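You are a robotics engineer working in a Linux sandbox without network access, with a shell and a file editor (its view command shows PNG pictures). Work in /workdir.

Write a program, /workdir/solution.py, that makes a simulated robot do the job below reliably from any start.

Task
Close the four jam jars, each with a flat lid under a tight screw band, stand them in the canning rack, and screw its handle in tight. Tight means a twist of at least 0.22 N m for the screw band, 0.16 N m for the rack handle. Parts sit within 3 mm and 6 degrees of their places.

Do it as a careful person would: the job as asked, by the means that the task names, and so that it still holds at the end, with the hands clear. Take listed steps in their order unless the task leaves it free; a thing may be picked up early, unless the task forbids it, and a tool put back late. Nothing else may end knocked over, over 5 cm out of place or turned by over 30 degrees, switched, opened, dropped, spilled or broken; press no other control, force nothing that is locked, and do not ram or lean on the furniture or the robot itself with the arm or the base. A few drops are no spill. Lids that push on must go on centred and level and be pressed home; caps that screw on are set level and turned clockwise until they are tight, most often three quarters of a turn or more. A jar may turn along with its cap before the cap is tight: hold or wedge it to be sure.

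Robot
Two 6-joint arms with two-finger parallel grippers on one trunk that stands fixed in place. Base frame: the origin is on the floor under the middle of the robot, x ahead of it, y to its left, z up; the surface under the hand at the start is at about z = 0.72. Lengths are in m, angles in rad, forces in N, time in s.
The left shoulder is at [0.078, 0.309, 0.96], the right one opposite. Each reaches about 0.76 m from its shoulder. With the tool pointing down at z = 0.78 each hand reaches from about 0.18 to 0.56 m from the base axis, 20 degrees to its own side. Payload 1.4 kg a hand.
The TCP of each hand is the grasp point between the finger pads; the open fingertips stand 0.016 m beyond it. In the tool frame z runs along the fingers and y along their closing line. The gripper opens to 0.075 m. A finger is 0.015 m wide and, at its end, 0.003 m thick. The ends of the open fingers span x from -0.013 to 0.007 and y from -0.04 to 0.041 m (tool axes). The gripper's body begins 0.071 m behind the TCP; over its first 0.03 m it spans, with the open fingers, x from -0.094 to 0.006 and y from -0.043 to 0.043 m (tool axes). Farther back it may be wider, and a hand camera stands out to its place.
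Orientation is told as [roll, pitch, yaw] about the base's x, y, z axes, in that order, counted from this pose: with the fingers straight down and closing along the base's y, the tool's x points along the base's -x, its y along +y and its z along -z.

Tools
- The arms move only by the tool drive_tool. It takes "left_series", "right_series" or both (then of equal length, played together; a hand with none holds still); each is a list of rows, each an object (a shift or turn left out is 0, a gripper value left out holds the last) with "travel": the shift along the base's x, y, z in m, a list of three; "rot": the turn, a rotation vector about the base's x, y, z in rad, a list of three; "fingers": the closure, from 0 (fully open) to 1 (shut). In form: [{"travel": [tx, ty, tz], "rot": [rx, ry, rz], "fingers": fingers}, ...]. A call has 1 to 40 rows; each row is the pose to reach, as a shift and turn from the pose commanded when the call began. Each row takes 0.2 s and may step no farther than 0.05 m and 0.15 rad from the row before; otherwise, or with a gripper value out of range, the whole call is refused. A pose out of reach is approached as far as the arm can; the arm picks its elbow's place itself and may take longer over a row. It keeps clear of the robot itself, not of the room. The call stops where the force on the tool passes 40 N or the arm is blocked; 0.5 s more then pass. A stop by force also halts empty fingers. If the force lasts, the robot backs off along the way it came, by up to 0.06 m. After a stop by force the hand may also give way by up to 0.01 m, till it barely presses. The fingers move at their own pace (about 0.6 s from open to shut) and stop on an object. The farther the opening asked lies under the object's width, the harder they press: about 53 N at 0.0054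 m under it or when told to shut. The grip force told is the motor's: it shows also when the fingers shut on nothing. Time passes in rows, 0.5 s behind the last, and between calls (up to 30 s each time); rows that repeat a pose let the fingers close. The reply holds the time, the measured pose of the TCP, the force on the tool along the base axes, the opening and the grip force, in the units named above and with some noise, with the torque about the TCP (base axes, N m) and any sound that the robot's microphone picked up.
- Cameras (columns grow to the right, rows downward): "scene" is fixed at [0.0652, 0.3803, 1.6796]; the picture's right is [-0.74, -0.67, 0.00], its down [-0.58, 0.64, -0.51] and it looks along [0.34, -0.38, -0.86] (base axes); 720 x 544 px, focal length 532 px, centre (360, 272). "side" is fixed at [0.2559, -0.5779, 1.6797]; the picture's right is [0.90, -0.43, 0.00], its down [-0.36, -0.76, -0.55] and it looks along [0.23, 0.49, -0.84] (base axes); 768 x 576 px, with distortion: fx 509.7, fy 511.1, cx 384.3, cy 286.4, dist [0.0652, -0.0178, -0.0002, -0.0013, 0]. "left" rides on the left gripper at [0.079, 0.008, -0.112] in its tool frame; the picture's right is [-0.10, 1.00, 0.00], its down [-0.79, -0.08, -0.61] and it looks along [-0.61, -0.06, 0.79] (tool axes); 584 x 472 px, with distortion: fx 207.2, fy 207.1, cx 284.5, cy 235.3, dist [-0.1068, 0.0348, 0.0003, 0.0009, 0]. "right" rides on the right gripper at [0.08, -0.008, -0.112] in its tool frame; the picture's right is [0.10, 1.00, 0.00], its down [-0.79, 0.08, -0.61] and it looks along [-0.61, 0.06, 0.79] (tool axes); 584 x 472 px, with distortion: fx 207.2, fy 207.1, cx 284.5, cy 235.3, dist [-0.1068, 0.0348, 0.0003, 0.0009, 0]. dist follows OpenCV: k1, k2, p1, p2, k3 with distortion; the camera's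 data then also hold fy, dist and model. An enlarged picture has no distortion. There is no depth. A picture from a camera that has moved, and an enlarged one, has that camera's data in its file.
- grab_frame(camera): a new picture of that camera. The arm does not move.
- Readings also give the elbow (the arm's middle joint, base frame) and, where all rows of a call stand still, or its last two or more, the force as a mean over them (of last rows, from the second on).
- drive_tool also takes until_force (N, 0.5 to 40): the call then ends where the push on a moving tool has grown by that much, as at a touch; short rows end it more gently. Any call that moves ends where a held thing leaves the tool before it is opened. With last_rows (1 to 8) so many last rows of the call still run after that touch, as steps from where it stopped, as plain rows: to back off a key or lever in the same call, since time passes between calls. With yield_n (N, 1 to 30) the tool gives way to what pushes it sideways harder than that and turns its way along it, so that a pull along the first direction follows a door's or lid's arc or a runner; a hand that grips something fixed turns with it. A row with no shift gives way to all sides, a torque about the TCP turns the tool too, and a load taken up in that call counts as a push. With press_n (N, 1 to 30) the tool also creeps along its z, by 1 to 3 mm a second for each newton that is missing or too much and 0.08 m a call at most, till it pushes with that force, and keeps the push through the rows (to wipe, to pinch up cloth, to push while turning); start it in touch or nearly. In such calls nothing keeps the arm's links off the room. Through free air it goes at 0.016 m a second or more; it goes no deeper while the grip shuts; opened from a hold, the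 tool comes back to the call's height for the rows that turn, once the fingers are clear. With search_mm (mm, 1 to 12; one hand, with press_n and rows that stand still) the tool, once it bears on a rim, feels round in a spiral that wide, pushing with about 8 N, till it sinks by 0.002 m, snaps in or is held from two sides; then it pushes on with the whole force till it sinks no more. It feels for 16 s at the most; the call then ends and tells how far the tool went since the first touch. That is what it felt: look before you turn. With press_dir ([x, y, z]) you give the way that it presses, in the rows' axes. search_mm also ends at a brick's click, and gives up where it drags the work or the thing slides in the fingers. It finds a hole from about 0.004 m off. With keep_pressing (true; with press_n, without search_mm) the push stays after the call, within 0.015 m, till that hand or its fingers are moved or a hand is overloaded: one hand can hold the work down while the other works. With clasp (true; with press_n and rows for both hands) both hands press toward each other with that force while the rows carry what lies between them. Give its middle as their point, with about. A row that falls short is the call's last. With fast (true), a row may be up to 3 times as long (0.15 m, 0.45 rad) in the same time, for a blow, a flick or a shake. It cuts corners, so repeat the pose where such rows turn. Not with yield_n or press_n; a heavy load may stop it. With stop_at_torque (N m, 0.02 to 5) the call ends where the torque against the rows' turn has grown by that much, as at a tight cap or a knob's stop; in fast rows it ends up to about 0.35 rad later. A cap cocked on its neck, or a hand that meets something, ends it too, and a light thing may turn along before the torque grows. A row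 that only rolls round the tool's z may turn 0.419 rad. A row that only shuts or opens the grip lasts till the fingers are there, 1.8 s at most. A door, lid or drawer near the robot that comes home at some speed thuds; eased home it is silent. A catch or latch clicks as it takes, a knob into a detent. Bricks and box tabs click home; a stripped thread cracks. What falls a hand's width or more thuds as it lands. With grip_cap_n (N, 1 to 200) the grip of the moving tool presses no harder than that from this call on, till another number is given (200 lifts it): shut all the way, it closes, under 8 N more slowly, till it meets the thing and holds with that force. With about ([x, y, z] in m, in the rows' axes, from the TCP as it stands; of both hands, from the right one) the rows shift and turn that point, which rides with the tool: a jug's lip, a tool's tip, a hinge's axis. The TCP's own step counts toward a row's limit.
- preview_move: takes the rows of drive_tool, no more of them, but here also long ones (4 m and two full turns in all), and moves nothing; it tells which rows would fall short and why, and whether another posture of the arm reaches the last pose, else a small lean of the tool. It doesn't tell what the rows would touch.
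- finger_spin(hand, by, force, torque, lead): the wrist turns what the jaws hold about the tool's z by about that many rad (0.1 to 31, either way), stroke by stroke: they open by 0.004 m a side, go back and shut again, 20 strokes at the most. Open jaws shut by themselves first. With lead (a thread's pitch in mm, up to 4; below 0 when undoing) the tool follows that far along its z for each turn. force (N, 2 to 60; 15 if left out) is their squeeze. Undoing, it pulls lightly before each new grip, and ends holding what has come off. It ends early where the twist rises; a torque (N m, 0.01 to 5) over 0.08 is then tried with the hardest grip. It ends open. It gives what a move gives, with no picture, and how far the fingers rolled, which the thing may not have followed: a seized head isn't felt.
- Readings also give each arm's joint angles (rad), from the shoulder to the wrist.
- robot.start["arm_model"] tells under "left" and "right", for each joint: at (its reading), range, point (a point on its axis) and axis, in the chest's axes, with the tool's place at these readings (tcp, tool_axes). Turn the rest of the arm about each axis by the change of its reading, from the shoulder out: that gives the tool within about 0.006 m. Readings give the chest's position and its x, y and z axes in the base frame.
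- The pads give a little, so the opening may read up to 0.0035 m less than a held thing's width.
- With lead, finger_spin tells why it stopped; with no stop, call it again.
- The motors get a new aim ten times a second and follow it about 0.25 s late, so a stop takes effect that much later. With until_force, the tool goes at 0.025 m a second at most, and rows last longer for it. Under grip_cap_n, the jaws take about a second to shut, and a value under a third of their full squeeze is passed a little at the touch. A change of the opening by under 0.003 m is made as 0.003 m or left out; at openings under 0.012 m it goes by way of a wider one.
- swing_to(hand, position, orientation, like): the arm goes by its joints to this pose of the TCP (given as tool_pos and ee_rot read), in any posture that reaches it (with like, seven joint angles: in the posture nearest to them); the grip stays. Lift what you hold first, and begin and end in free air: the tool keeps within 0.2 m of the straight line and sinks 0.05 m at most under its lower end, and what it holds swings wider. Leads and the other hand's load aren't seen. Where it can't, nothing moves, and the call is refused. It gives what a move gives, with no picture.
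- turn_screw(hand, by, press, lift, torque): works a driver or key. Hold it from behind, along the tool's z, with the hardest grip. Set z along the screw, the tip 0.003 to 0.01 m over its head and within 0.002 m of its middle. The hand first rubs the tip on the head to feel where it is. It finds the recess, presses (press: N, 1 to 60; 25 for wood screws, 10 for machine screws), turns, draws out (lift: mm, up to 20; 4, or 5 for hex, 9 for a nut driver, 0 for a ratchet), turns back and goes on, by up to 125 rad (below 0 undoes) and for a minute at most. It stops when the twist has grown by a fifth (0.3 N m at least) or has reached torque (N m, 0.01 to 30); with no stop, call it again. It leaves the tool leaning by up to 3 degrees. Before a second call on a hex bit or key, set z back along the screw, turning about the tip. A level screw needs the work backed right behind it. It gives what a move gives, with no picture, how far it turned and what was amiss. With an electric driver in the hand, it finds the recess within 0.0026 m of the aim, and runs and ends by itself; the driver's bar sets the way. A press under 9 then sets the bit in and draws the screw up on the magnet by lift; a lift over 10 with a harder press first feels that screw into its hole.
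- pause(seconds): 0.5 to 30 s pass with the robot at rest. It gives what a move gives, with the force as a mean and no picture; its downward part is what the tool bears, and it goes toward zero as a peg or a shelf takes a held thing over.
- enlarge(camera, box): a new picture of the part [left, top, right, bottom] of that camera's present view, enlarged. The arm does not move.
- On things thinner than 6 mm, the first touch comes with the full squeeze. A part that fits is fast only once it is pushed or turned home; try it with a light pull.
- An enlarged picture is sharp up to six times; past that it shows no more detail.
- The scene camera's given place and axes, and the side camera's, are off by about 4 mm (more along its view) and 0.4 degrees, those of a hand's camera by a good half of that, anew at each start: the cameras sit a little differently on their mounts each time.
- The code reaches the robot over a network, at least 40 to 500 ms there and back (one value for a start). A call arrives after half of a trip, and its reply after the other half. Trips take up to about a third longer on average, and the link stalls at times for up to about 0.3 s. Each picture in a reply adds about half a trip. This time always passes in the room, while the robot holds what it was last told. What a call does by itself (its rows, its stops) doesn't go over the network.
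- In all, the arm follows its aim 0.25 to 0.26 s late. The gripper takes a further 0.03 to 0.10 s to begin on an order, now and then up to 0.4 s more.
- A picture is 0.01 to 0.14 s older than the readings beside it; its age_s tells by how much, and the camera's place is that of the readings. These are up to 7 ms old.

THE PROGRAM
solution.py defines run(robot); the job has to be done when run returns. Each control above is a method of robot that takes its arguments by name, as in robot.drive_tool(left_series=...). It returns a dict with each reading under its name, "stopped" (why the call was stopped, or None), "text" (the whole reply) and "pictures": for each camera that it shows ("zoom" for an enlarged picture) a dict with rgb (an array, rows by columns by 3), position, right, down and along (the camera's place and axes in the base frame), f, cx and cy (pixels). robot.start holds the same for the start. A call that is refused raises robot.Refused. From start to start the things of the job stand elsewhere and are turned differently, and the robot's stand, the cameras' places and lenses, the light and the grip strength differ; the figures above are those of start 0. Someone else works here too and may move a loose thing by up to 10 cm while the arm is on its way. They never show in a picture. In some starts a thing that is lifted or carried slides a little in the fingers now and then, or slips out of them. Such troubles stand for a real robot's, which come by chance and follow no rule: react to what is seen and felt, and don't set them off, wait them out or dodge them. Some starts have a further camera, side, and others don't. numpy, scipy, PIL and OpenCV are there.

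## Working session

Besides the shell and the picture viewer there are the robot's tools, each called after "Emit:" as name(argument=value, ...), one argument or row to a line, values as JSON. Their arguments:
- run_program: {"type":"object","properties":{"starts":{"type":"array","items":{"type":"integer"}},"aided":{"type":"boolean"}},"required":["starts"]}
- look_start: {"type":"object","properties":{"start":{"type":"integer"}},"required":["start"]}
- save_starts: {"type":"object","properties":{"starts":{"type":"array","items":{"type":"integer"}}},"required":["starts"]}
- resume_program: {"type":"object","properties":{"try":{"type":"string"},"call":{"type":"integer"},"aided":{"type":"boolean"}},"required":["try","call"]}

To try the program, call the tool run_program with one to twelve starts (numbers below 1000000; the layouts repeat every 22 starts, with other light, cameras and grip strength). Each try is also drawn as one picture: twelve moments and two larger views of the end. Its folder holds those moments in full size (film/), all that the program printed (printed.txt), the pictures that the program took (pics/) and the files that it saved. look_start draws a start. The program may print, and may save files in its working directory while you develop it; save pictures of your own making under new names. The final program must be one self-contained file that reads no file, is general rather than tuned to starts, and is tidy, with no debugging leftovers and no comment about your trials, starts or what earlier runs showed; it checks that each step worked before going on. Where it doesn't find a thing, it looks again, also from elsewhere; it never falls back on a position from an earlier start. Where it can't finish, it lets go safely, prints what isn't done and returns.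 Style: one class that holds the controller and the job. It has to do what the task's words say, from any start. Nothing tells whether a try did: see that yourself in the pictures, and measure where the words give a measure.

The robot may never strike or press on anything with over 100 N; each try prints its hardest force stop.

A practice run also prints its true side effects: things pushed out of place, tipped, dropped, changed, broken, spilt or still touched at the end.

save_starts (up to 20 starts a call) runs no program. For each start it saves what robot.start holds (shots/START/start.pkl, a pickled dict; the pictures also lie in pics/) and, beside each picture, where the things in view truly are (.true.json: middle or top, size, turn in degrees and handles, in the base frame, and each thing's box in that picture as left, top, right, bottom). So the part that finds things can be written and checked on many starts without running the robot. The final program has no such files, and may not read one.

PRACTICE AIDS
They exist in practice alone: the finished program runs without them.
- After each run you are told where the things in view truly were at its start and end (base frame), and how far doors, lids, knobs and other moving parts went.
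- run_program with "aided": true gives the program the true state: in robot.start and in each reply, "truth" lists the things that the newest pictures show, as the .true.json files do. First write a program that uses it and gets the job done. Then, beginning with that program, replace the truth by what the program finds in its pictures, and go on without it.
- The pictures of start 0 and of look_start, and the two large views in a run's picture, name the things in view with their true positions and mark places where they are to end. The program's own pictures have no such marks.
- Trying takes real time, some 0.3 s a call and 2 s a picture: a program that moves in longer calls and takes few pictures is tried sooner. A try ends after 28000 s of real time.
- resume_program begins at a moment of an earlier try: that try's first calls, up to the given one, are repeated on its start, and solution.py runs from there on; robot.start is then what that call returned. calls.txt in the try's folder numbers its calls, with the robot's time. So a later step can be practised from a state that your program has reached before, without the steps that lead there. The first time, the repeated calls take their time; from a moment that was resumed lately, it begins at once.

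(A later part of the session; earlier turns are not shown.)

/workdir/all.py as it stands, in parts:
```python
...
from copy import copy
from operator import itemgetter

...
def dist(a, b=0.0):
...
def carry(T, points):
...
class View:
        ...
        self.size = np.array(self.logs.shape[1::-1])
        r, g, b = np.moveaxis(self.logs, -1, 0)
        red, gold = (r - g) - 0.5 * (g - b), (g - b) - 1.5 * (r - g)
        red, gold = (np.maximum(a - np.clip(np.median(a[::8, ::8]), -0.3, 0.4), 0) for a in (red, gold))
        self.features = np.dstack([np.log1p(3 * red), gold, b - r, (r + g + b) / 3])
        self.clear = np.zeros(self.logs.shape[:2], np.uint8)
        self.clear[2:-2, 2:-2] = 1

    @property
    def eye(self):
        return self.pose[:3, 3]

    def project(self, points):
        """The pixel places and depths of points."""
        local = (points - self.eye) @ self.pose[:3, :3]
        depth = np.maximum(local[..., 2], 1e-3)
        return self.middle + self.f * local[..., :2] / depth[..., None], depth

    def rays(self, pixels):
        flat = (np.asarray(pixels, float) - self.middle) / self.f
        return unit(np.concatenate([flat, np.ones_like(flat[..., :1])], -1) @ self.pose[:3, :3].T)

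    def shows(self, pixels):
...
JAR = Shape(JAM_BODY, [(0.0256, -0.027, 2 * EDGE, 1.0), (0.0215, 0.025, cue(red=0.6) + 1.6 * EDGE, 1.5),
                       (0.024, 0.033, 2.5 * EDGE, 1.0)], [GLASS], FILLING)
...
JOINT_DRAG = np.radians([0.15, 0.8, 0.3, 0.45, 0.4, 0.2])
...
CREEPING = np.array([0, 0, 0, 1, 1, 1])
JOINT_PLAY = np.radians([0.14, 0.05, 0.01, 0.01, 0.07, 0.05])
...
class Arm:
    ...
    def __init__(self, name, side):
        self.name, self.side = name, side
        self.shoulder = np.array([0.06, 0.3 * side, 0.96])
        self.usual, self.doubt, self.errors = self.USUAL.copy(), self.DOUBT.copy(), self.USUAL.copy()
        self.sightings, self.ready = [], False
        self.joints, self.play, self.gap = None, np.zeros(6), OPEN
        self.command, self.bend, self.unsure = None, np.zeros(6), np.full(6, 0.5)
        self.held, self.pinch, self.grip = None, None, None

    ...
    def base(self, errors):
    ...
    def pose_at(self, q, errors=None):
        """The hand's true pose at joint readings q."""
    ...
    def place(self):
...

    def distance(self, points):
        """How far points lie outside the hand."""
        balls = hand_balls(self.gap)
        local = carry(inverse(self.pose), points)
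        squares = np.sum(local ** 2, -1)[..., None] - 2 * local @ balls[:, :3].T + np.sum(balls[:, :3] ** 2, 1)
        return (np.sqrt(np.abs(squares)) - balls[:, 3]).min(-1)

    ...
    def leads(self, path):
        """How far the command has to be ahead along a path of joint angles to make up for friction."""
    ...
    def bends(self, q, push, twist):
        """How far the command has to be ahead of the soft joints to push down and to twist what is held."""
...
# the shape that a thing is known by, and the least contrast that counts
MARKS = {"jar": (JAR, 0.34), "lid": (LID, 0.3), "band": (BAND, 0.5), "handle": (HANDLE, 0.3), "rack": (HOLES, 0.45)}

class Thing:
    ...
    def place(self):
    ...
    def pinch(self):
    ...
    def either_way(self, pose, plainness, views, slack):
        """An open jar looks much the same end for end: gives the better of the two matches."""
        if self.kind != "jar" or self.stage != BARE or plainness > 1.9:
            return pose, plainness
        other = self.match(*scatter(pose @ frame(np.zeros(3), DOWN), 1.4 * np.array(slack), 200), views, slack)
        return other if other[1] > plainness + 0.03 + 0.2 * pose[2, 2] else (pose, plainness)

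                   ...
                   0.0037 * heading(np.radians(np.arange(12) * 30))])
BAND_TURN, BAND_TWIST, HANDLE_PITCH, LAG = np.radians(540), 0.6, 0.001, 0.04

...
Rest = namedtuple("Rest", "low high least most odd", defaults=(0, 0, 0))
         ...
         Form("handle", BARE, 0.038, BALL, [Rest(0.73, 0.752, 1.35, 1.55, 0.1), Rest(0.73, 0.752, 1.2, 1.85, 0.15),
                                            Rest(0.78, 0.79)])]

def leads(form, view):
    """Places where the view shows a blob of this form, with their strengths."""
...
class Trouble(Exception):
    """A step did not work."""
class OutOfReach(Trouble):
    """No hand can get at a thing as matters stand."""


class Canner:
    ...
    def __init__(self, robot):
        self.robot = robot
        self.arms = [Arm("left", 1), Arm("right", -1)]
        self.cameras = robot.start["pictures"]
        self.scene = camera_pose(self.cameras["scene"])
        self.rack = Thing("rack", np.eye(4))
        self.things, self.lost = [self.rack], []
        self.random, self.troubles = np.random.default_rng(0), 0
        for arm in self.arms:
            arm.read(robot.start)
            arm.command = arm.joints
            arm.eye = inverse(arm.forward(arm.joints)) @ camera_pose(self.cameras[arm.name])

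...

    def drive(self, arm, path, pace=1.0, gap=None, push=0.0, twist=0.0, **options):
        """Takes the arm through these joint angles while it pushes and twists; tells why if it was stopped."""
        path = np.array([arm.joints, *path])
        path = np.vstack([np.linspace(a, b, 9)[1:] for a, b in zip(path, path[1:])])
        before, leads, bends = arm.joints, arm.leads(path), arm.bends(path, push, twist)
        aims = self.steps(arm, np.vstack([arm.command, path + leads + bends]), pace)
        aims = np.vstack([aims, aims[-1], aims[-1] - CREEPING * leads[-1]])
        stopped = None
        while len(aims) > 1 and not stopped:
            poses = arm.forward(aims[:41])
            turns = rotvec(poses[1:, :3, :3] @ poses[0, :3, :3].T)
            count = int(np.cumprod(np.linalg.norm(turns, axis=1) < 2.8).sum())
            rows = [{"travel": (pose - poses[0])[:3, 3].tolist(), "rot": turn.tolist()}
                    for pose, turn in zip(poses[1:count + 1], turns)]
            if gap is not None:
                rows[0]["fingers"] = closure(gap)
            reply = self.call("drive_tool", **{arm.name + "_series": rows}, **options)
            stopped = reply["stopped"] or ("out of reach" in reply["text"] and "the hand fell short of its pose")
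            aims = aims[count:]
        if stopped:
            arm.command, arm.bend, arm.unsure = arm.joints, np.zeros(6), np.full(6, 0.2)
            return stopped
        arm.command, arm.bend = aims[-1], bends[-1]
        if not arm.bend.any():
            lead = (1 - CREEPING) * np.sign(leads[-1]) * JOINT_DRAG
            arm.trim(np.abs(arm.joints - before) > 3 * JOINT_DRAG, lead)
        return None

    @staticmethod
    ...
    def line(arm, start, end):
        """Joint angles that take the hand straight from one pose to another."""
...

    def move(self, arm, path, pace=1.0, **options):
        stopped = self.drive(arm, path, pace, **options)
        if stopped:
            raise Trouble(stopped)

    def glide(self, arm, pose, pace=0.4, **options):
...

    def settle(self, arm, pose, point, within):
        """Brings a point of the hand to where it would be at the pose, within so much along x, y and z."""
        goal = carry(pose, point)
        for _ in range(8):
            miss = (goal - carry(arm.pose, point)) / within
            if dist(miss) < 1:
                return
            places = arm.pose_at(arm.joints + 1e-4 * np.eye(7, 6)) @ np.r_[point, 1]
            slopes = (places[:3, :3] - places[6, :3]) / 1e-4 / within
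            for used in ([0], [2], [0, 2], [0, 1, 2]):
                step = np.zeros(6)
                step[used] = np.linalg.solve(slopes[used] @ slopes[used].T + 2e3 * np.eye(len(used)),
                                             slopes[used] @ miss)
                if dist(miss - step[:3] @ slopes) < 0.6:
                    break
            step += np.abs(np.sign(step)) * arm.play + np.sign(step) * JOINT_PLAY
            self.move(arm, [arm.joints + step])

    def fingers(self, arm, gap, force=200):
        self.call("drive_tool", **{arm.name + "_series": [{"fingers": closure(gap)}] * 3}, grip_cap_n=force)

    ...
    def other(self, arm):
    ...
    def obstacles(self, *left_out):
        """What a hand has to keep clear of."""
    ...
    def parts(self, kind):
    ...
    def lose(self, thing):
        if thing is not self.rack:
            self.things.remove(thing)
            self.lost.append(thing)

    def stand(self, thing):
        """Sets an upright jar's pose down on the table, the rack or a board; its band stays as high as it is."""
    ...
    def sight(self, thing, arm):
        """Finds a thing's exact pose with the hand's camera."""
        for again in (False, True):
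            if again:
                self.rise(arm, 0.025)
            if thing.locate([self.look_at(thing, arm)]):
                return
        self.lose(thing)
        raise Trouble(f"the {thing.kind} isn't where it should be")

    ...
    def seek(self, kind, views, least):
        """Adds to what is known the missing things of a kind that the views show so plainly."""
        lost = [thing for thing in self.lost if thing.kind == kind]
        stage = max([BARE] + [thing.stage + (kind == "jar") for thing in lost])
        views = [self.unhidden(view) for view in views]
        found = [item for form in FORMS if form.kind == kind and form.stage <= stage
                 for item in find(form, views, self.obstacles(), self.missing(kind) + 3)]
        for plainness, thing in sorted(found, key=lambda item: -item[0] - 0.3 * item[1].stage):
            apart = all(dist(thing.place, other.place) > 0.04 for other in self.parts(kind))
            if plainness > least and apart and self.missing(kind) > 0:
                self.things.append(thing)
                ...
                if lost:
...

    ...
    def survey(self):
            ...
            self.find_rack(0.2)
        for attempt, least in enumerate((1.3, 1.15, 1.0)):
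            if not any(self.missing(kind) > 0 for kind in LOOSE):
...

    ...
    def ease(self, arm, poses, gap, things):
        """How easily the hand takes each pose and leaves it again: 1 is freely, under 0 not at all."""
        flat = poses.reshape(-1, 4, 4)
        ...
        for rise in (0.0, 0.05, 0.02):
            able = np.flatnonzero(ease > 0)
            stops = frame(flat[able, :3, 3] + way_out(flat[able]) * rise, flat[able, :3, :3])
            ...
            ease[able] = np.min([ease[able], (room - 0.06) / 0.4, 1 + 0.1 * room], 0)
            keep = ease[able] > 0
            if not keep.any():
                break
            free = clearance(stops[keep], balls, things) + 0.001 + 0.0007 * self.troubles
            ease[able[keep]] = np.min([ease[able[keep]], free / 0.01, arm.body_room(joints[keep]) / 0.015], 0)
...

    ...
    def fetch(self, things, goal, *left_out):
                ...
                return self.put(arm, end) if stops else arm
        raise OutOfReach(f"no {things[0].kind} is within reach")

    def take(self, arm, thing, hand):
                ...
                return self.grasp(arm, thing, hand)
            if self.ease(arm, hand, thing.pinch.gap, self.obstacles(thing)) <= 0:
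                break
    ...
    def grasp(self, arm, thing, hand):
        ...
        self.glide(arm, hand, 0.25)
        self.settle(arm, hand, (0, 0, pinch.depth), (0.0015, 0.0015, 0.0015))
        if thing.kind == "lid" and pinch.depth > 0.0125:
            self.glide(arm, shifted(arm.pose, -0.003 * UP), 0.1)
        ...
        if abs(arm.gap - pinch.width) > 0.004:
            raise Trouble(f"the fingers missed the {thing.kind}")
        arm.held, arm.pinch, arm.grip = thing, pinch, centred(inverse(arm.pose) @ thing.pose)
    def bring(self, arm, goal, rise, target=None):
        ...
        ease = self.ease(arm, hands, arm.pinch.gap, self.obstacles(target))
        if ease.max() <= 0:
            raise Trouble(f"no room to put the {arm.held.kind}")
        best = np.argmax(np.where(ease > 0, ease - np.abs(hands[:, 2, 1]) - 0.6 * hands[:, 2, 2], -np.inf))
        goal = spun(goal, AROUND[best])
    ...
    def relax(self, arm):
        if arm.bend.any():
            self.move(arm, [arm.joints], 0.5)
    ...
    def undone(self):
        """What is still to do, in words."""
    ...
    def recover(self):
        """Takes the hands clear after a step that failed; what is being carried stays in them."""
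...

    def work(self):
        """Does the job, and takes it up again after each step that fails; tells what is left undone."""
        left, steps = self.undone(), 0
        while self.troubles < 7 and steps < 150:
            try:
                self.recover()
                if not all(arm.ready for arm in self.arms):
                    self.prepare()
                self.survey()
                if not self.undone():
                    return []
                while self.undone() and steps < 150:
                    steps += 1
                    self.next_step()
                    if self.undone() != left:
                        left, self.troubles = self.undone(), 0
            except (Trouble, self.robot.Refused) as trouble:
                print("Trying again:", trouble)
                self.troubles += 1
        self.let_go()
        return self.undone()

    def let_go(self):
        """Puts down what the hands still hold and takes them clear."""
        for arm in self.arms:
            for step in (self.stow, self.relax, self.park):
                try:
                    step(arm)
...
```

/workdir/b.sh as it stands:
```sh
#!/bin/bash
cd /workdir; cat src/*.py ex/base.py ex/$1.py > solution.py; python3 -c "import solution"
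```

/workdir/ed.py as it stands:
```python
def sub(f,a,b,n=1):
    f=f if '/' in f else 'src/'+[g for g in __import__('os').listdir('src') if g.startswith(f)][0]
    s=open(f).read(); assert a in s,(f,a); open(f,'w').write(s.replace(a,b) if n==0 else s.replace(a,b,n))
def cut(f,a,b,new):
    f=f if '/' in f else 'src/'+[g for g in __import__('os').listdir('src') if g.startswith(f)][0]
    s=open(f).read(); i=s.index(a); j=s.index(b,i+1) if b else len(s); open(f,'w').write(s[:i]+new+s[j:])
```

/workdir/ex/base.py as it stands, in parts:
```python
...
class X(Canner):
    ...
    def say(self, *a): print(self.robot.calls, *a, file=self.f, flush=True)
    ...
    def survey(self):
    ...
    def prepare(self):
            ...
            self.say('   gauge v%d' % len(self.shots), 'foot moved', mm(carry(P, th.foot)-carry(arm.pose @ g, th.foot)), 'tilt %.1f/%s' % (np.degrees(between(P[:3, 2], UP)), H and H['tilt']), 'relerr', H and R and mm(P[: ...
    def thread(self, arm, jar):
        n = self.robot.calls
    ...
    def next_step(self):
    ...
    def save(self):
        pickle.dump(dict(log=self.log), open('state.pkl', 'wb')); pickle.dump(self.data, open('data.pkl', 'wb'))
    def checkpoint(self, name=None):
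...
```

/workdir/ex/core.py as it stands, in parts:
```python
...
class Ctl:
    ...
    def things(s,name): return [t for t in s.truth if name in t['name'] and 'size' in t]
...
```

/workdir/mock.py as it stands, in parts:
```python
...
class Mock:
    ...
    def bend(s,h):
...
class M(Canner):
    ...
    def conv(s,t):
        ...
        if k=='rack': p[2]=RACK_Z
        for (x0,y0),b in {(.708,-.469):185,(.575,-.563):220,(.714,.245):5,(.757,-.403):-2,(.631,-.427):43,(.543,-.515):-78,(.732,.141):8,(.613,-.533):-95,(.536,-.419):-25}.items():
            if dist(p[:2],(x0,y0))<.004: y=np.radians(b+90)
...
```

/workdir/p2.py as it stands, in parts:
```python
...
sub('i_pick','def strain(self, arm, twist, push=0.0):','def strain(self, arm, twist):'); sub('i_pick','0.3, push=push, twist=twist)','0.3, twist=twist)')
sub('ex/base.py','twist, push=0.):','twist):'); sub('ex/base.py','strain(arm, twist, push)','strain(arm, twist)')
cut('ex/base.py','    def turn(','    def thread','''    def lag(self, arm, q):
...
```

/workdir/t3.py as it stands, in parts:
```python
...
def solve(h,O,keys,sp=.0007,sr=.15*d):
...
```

```bash
cd /workdir; export OMP_NUM_THREADS=1; python3 - <<'E'
from ed import *
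# payload, settle
sub('f_ctl','''        before, leads, bends = arm.joints, arm.leads(path), arm.bends(path, push, twist)
        aims = self.steps(arm, np.vstack([arm.command, path + leads + bends]), pace)
        aims = np.vstack([aims, aims[-1], aims[-1] - CREEPING * leads[-1]])''','''        before, leads, bends = arm.joints, arm.leads(path), arm.bends(path, push - arm.load, twist)
        creeping = CREEPING * (arm.straining | (np.ptp(path, axis=0) > 1e-6))
        aims = self.steps(arm, np.vstack([arm.command, path + leads + bends]), pace)
        aims = np.vstack([aims, aims[-1], aims[-1] - creeping * leads[-1]])''')
sub('f_ctl','''        if stopped:
            arm.command, arm.bend, arm.unsure = arm.joints, np.zeros(6), np.full(6, 0.2)
            return stopped
        arm.command, arm.bend = aims[-1], bends[-1]
        if not arm.bend.any():
            lead = (1 - CREEPING) * np.sign(leads[-1]) * JOINT_DRAG
''','''        if stopped:
            arm.command, arm.bend, arm.straining, arm.unsure = arm.joints, np.zeros(6), False, np.full(6, 0.2)
            raise Trouble(stopped)
        arm.command, arm.bend, arm.straining = aims[-1], bends[-1], bool(push or twist)
        if not arm.straining:
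            lead = (1 - CREEPING) * np.sign(leads[-1]) * JOINT_DRAG + arm.bend
''')
sub('f_ctl','''3 * JOINT_DRAG, lead)
        return None
''','''3 * JOINT_DRAG, lead)
''')
sub('f_ctl','''    def drive(self, arm, path, pace=1.0, gap=None, push=0.0, twist=0.0, **options):
        """Takes the arm through these joint angles while it pushes and twists; tells why if it was stopped."""''','''    def move(self, arm, path, pace=1.0, gap=None, push=0.0, twist=0.0):
        """Takes the arm through these joint angles while it pushes down and twists."""''')
sub('f_ctl','''{arm.name + "_series": rows}, **options)''','''{arm.name + "_series": rows})''')
cut('f_ctl','    def move(self, arm, path, pace=1.0, **options):','    def fingers','''    def glide(self, arm, pose, pace=0.4):
        self.move(arm, self.line(arm, arm.pose, pose), pace)

    def settle(self, arm, pose, point, within):
        """Brings a point of the hand to where it would be at the pose, within so much along x, y and z.

        It works with the arm's first joints, which move most finely; tells how far the point is still off.
        """
        goal, misses = carry(pose, point), [np.inf, np.inf]
        while True:
            miss = goal - carry(arm.pose, point)
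            held_up = dist(miss) > max(0.005, 0.8 * misses[-2])
            if dist(miss / within) < 1 or held_up or len(misses) == 10:
                return dist(miss)
            misses.append(dist(miss))
            places = arm.pose_at(arm.joints + 1e-4 * np.eye(7, 6)) @ np.r_[point, 1]
            miss, slopes = miss / within, (places[:3, :3] - places[6, :3]) / 1e-4 / within
            for used in ([0], [2], [0, 2], [0, 1, 2]):
                step = np.zeros(6)
                step[used] = np.linalg.solve(slopes[used] @ slopes[used].T + 2e3 * np.eye(len(used)),
                                             slopes[used] @ miss)
                if dist(miss - step[:3] @ slopes) < 0.6:
                    break
            before, aim = arm.joints, arm.joints + step + np.sign(step) * (np.sign(step) * arm.play + JOINT_PLAY)
            self.move(arm, [aim], 0.1)
            slid = np.sign(step) * (arm.joints - before) > 0.3 * JOINT_DRAG
            arm.command = arm.command + 0.5 * slid * (arm.joints - aim)

''')
sub('d_arm','''self.command, self.bend, self.unsure = None, np.zeros(6), np.full(6, 0.5)''','''self.command, self.bend, self.straining, self.unsure = None, np.zeros(6), False, np.full(6, 0.5)''')
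sub('d_arm','''    def distance(self, points):
        """How far points lie outside the hand."""''','''    @property
    def load(self):
        """The weight of what the hand holds."""
        return 1.9 if self.held and self.held.kind == "jar" else 0.0

    def distance(self, points):
        """How far points lie outside the hand."""''')
sub('i_pick','''        if arm.bend.any():''','''        if arm.straining:''')
sub('i_pick','''        self.settle(arm, hand, (0, 0, pinch.depth), (0.0015, 0.0015, 0.0015))
''','''        if self.settle(arm, hand, (0, 0, pinch.depth), (0.0015, 0.0015, 0.0015)) > 0.006:
            self.lose(thing)
            raise Trouble(f"the hand doesn't get to the {thing.kind}")
''')
sub('i_pick','''            raise Trouble(f"the fingers missed the {thing.kind}")''','''            self.lose(thing)
            raise Trouble(f"the fingers missed the {thing.kind}")''')
# margins
sub('i_pick','''        """How easily the hand takes each pose and leaves it again: 1 is freely, under 0 not at all."""''','''        """How easily the hand takes each pose and leaves it again: 1 is freely, 0 hardly, -0.1 not at all."""''')
sub('i_pick','able = np.flatnonzero(ease > 0)','able = np.flatnonzero(ease > -0.1)')
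sub('i_pick','keep = ease[able] > 0','keep = ease[able] > -0.1')
sub('i_pick','0.001 + 0.0007 * self.troubles','self.leeway')
sub('i_pick','''            if self.ease(arm, hand, thing.pinch.gap, self.obstacles(thing)) <= 0:''','''            if self.ease(arm, hand, thing.pinch.gap, self.obstacles(thing)) <= -0.1:''')
sub('i_pick','''        if ease.max() <= 0:''','''        if ease.max() <= -0.1:''')
sub('i_pick','''np.where(ease > 0, ease - np.abs(hands[:, 2, 1])''','''np.where(ease > -0.1, ease + (ease > 0) - np.abs(hands[:, 2, 1])''')
sub('i_pick','''raise OutOfReach(f"no {things[0].kind} is within reach")''','''raise OutOfReach(things)''')
sub('f_ctl','''    """No hand can get at a thing as matters stand."""
''','''    """No hand can get at any of some things as matters stand."""

    def __init__(self, things):
        super().__init__(f"no {things[0].kind} is within reach")
        self.things = things
''')
sub('f_ctl','''        self.things, self.lost = [self.rack], []
        self.random, self.troubles = np.random.default_rng(0), 0''','''        self.things, self.lost, self.ghosts = [self.rack], [], []
        self.random, self.troubles, self.leeway = np.random.default_rng(0), 0, LEEWAY''')
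sub('e_world','''BAND_TURN, BAND_TWIST,''','''# the hand's model is so much larger than the hand
LEEWAY = 0.001
BAND_TURN, BAND_TWIST,''')
cut('j_job','    def work(self):','    def let_go','''    def work(self):
        """Does the job, and takes it up again after each step that fails; tells what is left undone."""
        steps = 0
        while self.troubles < 8 and steps < 150:
            try:
                self.recover()
                if not all(arm.ready for arm in self.arms):
                    self.prepare()
                self.survey()
                if not self.undone():
                    return []
                while self.undone() and steps < 150:
                    steps += 1
                    self.next_step()
                    self.troubles, self.leeway = 0, LEEWAY
            except (Trouble, self.robot.Refused) as trouble:
                print("Trying again:", trouble)
                self.troubles += 1
                if isinstance(trouble, OutOfReach):
                    self.leeway = min(self.leeway + 0.001, 0.004)
                    for thing in trouble.things:
                        if not thing.tight:
                            self.lose(thing)
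        self.let_go()
        return self.undone()

''')
sub('j_job','''            for step in (self.stow, self.relax, self.park):''','''            for step in (self.stow, self.relax, partial(self.rise, height=0.04), self.park):''')
sub('a_geom','from operator import','from functools import partial\nfrom operator import')
# ghosts
sub('h_see','''            self.lost.append(thing)
''','''            self.lost.append(thing)
            self.ghosts.append(thing)
''')
sub('h_see','''        """Adds to what is known the missing things of a kind that the views show so plainly."""''','''        """Adds to what is known the missing things of a kind that the views show so plainly.

        A find counts for less where such a thing was taken to be before, and then wasn't.
        """''')
sub('h_see','''        for plainness, thing in sorted(found, key=lambda item: -item[0] - 0.3 * item[1].stage):
            apart = all(dist(thing.place, other.place) > 0.04 for other in self.parts(kind))
            if plainness > least and apart''','''        found = [(plainness - 0.25 * sum(dist(thing.place, ghost.place) < 0.02 for ghost in self.ghosts
                                         if ghost.kind == kind), thing) for plainness, thing in found if plainness > 1]
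        for merit, thing in sorted(found, key=lambda item: -item[0] - 0.3 * item[1].stage):
            apart = all(dist(thing.place, other.place) > 0.04 for other in self.parts(kind))
            if merit > least and apart''')
sub('h_see','enumerate((1.3, 1.15, 1.0))','enumerate((1.3, 1.15, -np.inf))')
sub('e_world','(JAR, 0.34)','(JAR, 0.3)')
sub('e_world','plainness > 1.9:','plainness > 2.1:')
sub('e_z_find','> 1.6:','> 1.75:')
sub('e_z_find','''                                            Rest(0.78, 0.79)])]''','''                                            Rest(0.78, 0.79), Rest(0.762, 0.785, 0.1, 0.9, 0.2)])]''')
sub('ex/base.py','''    def thread(self, arm, jar):''','''    def settle(self, arm, pose, point, within):
        n = self.robot.calls; r = super().settle(arm, pose, point, within); self.settles.append((self.robot.calls-n, r, within[0], arm.load))
        if self.robot.calls-n > 5 or r > .003: self.say('   settle', self.robot.calls-n, '%.1f' % (r*1e3), arm.place.round(2))
        return r
    settles = []
    def thread(self, arm, jar):''')
sub('ex/base.py','dict(log=self.log)','dict(log=self.log, settles=self.settles)')
E
grep -n "self.drive\|\.bend\b\|glide(.*=" src/*.py | cut -c1-150; grep -n "def bend" -A4 mock.py
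```

```text
src/d_arm.py:70:        self.command, self.bend, self.straining, self.unsure = None, np.zeros(6), False, np.full(6, 0.5)
src/d_arm.py:189:        lead, leads = np.clip(self.command - self.joints - self.bend, -2 * JOINT_DRAG, 2 * JOINT_DRAG), []
src/f_ctl.py:62:            arm.command, arm.bend, arm.straining, arm.unsure = arm.joints, np.zeros(6), False, np.full(6, 0.2)
src/f_ctl.py:64:        arm.command, arm.bend, arm.straining = aims[-1], bends[-1], bool(push or twist)
src/f_ctl.py:66:            lead = (1 - CREEPING) * np.sign(leads[-1]) * JOINT_DRAG + arm.bend
src/f_ctl.py:89:    def glide(self, arm, pose, pace=0.4):
15:    def bend(s,h):
16-        f=sys._getframe(2)
17-        while f and 'bends' not in f.f_locals: f=f.f_back
18-        return f.f_locals['bends'][-1] if f else s.b.get(h,0)
19-    b={}
```

```bash
cd /workdir; export OMP_NUM_THREADS=1
sed -i 's/(.536,-.419):-25}/(.536,-.419):-25,(.72,-.319):0,(.767,-.405):-2}/' mock.py; ./b.sh go; python3 mock.py 0 1 2 3 4 5 6 7 8 9 10 2>&1 | sed 's/.*stroke/stroke/' > m1.txt & python3 mock.py 11 12 13 14 15 16 17 18 19 20 21 2>&1 | sed 's/.*stroke/stroke/' > m2.txt; wait; cat m1.txt m2.txt | cut -c1-150 | head -50
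```

```text
stroke 180 == mock 0 [] calls 431 clock 1211 cpu 7
stroke 180 == mock 1 [] calls 415 clock 1155 cpu 6
stroke 180 == mock 2 [] calls 423 clock 1181 cpu 6
stroke 180 == mock 3 [] calls 423 clock 1175 cpu 6
stroke 180 == mock 4 [] calls 456 clock 1293 cpu 11
stroke 105 == mock 5 [] calls 421 clock 1183 cpu 8
stroke 180 == mock 6 [] calls 422 clock 1184 cpu 6
stroke 180 == mock 7 [] calls 424 clock 1173 cpu 6
stroke 180 == mock 8 [] calls 422 clock 1171 cpu 6
stroke 180 == mock 9 [] calls 419 clock 1151 cpu 6
stroke 180 == mock 10 [] calls 420 clock 1175 cpu 6
stroke 165 == mock 11 [] calls 423 clock 1181 cpu 6
stroke 105 == mock 12 [] calls 427 clock 1216 cpu 8
stroke 180 == mock 13 [] calls 423 clock 1189 cpu 6
stroke 180 == mock 14 [] calls 443 clock 1247 cpu 9
stroke 120 == mock 15 [] calls 424 clock 1190 cpu 6
stroke 135 == mock 16 [] calls 433 clock 1213 cpu 8
stroke 112 == mock 17 [] calls 453 clock 1305 cpu 11
stroke 180 == mock 18 [] calls 426 clock 1190 cpu 7
stroke 150 == mock 19 [] calls 412 clock 1124 cpu 6
stroke 180 == mock 20 [] calls 419 clock 1162 cpu 6
stroke 180 == mock 21 [] calls 433 clock 1196 cpu 8
```

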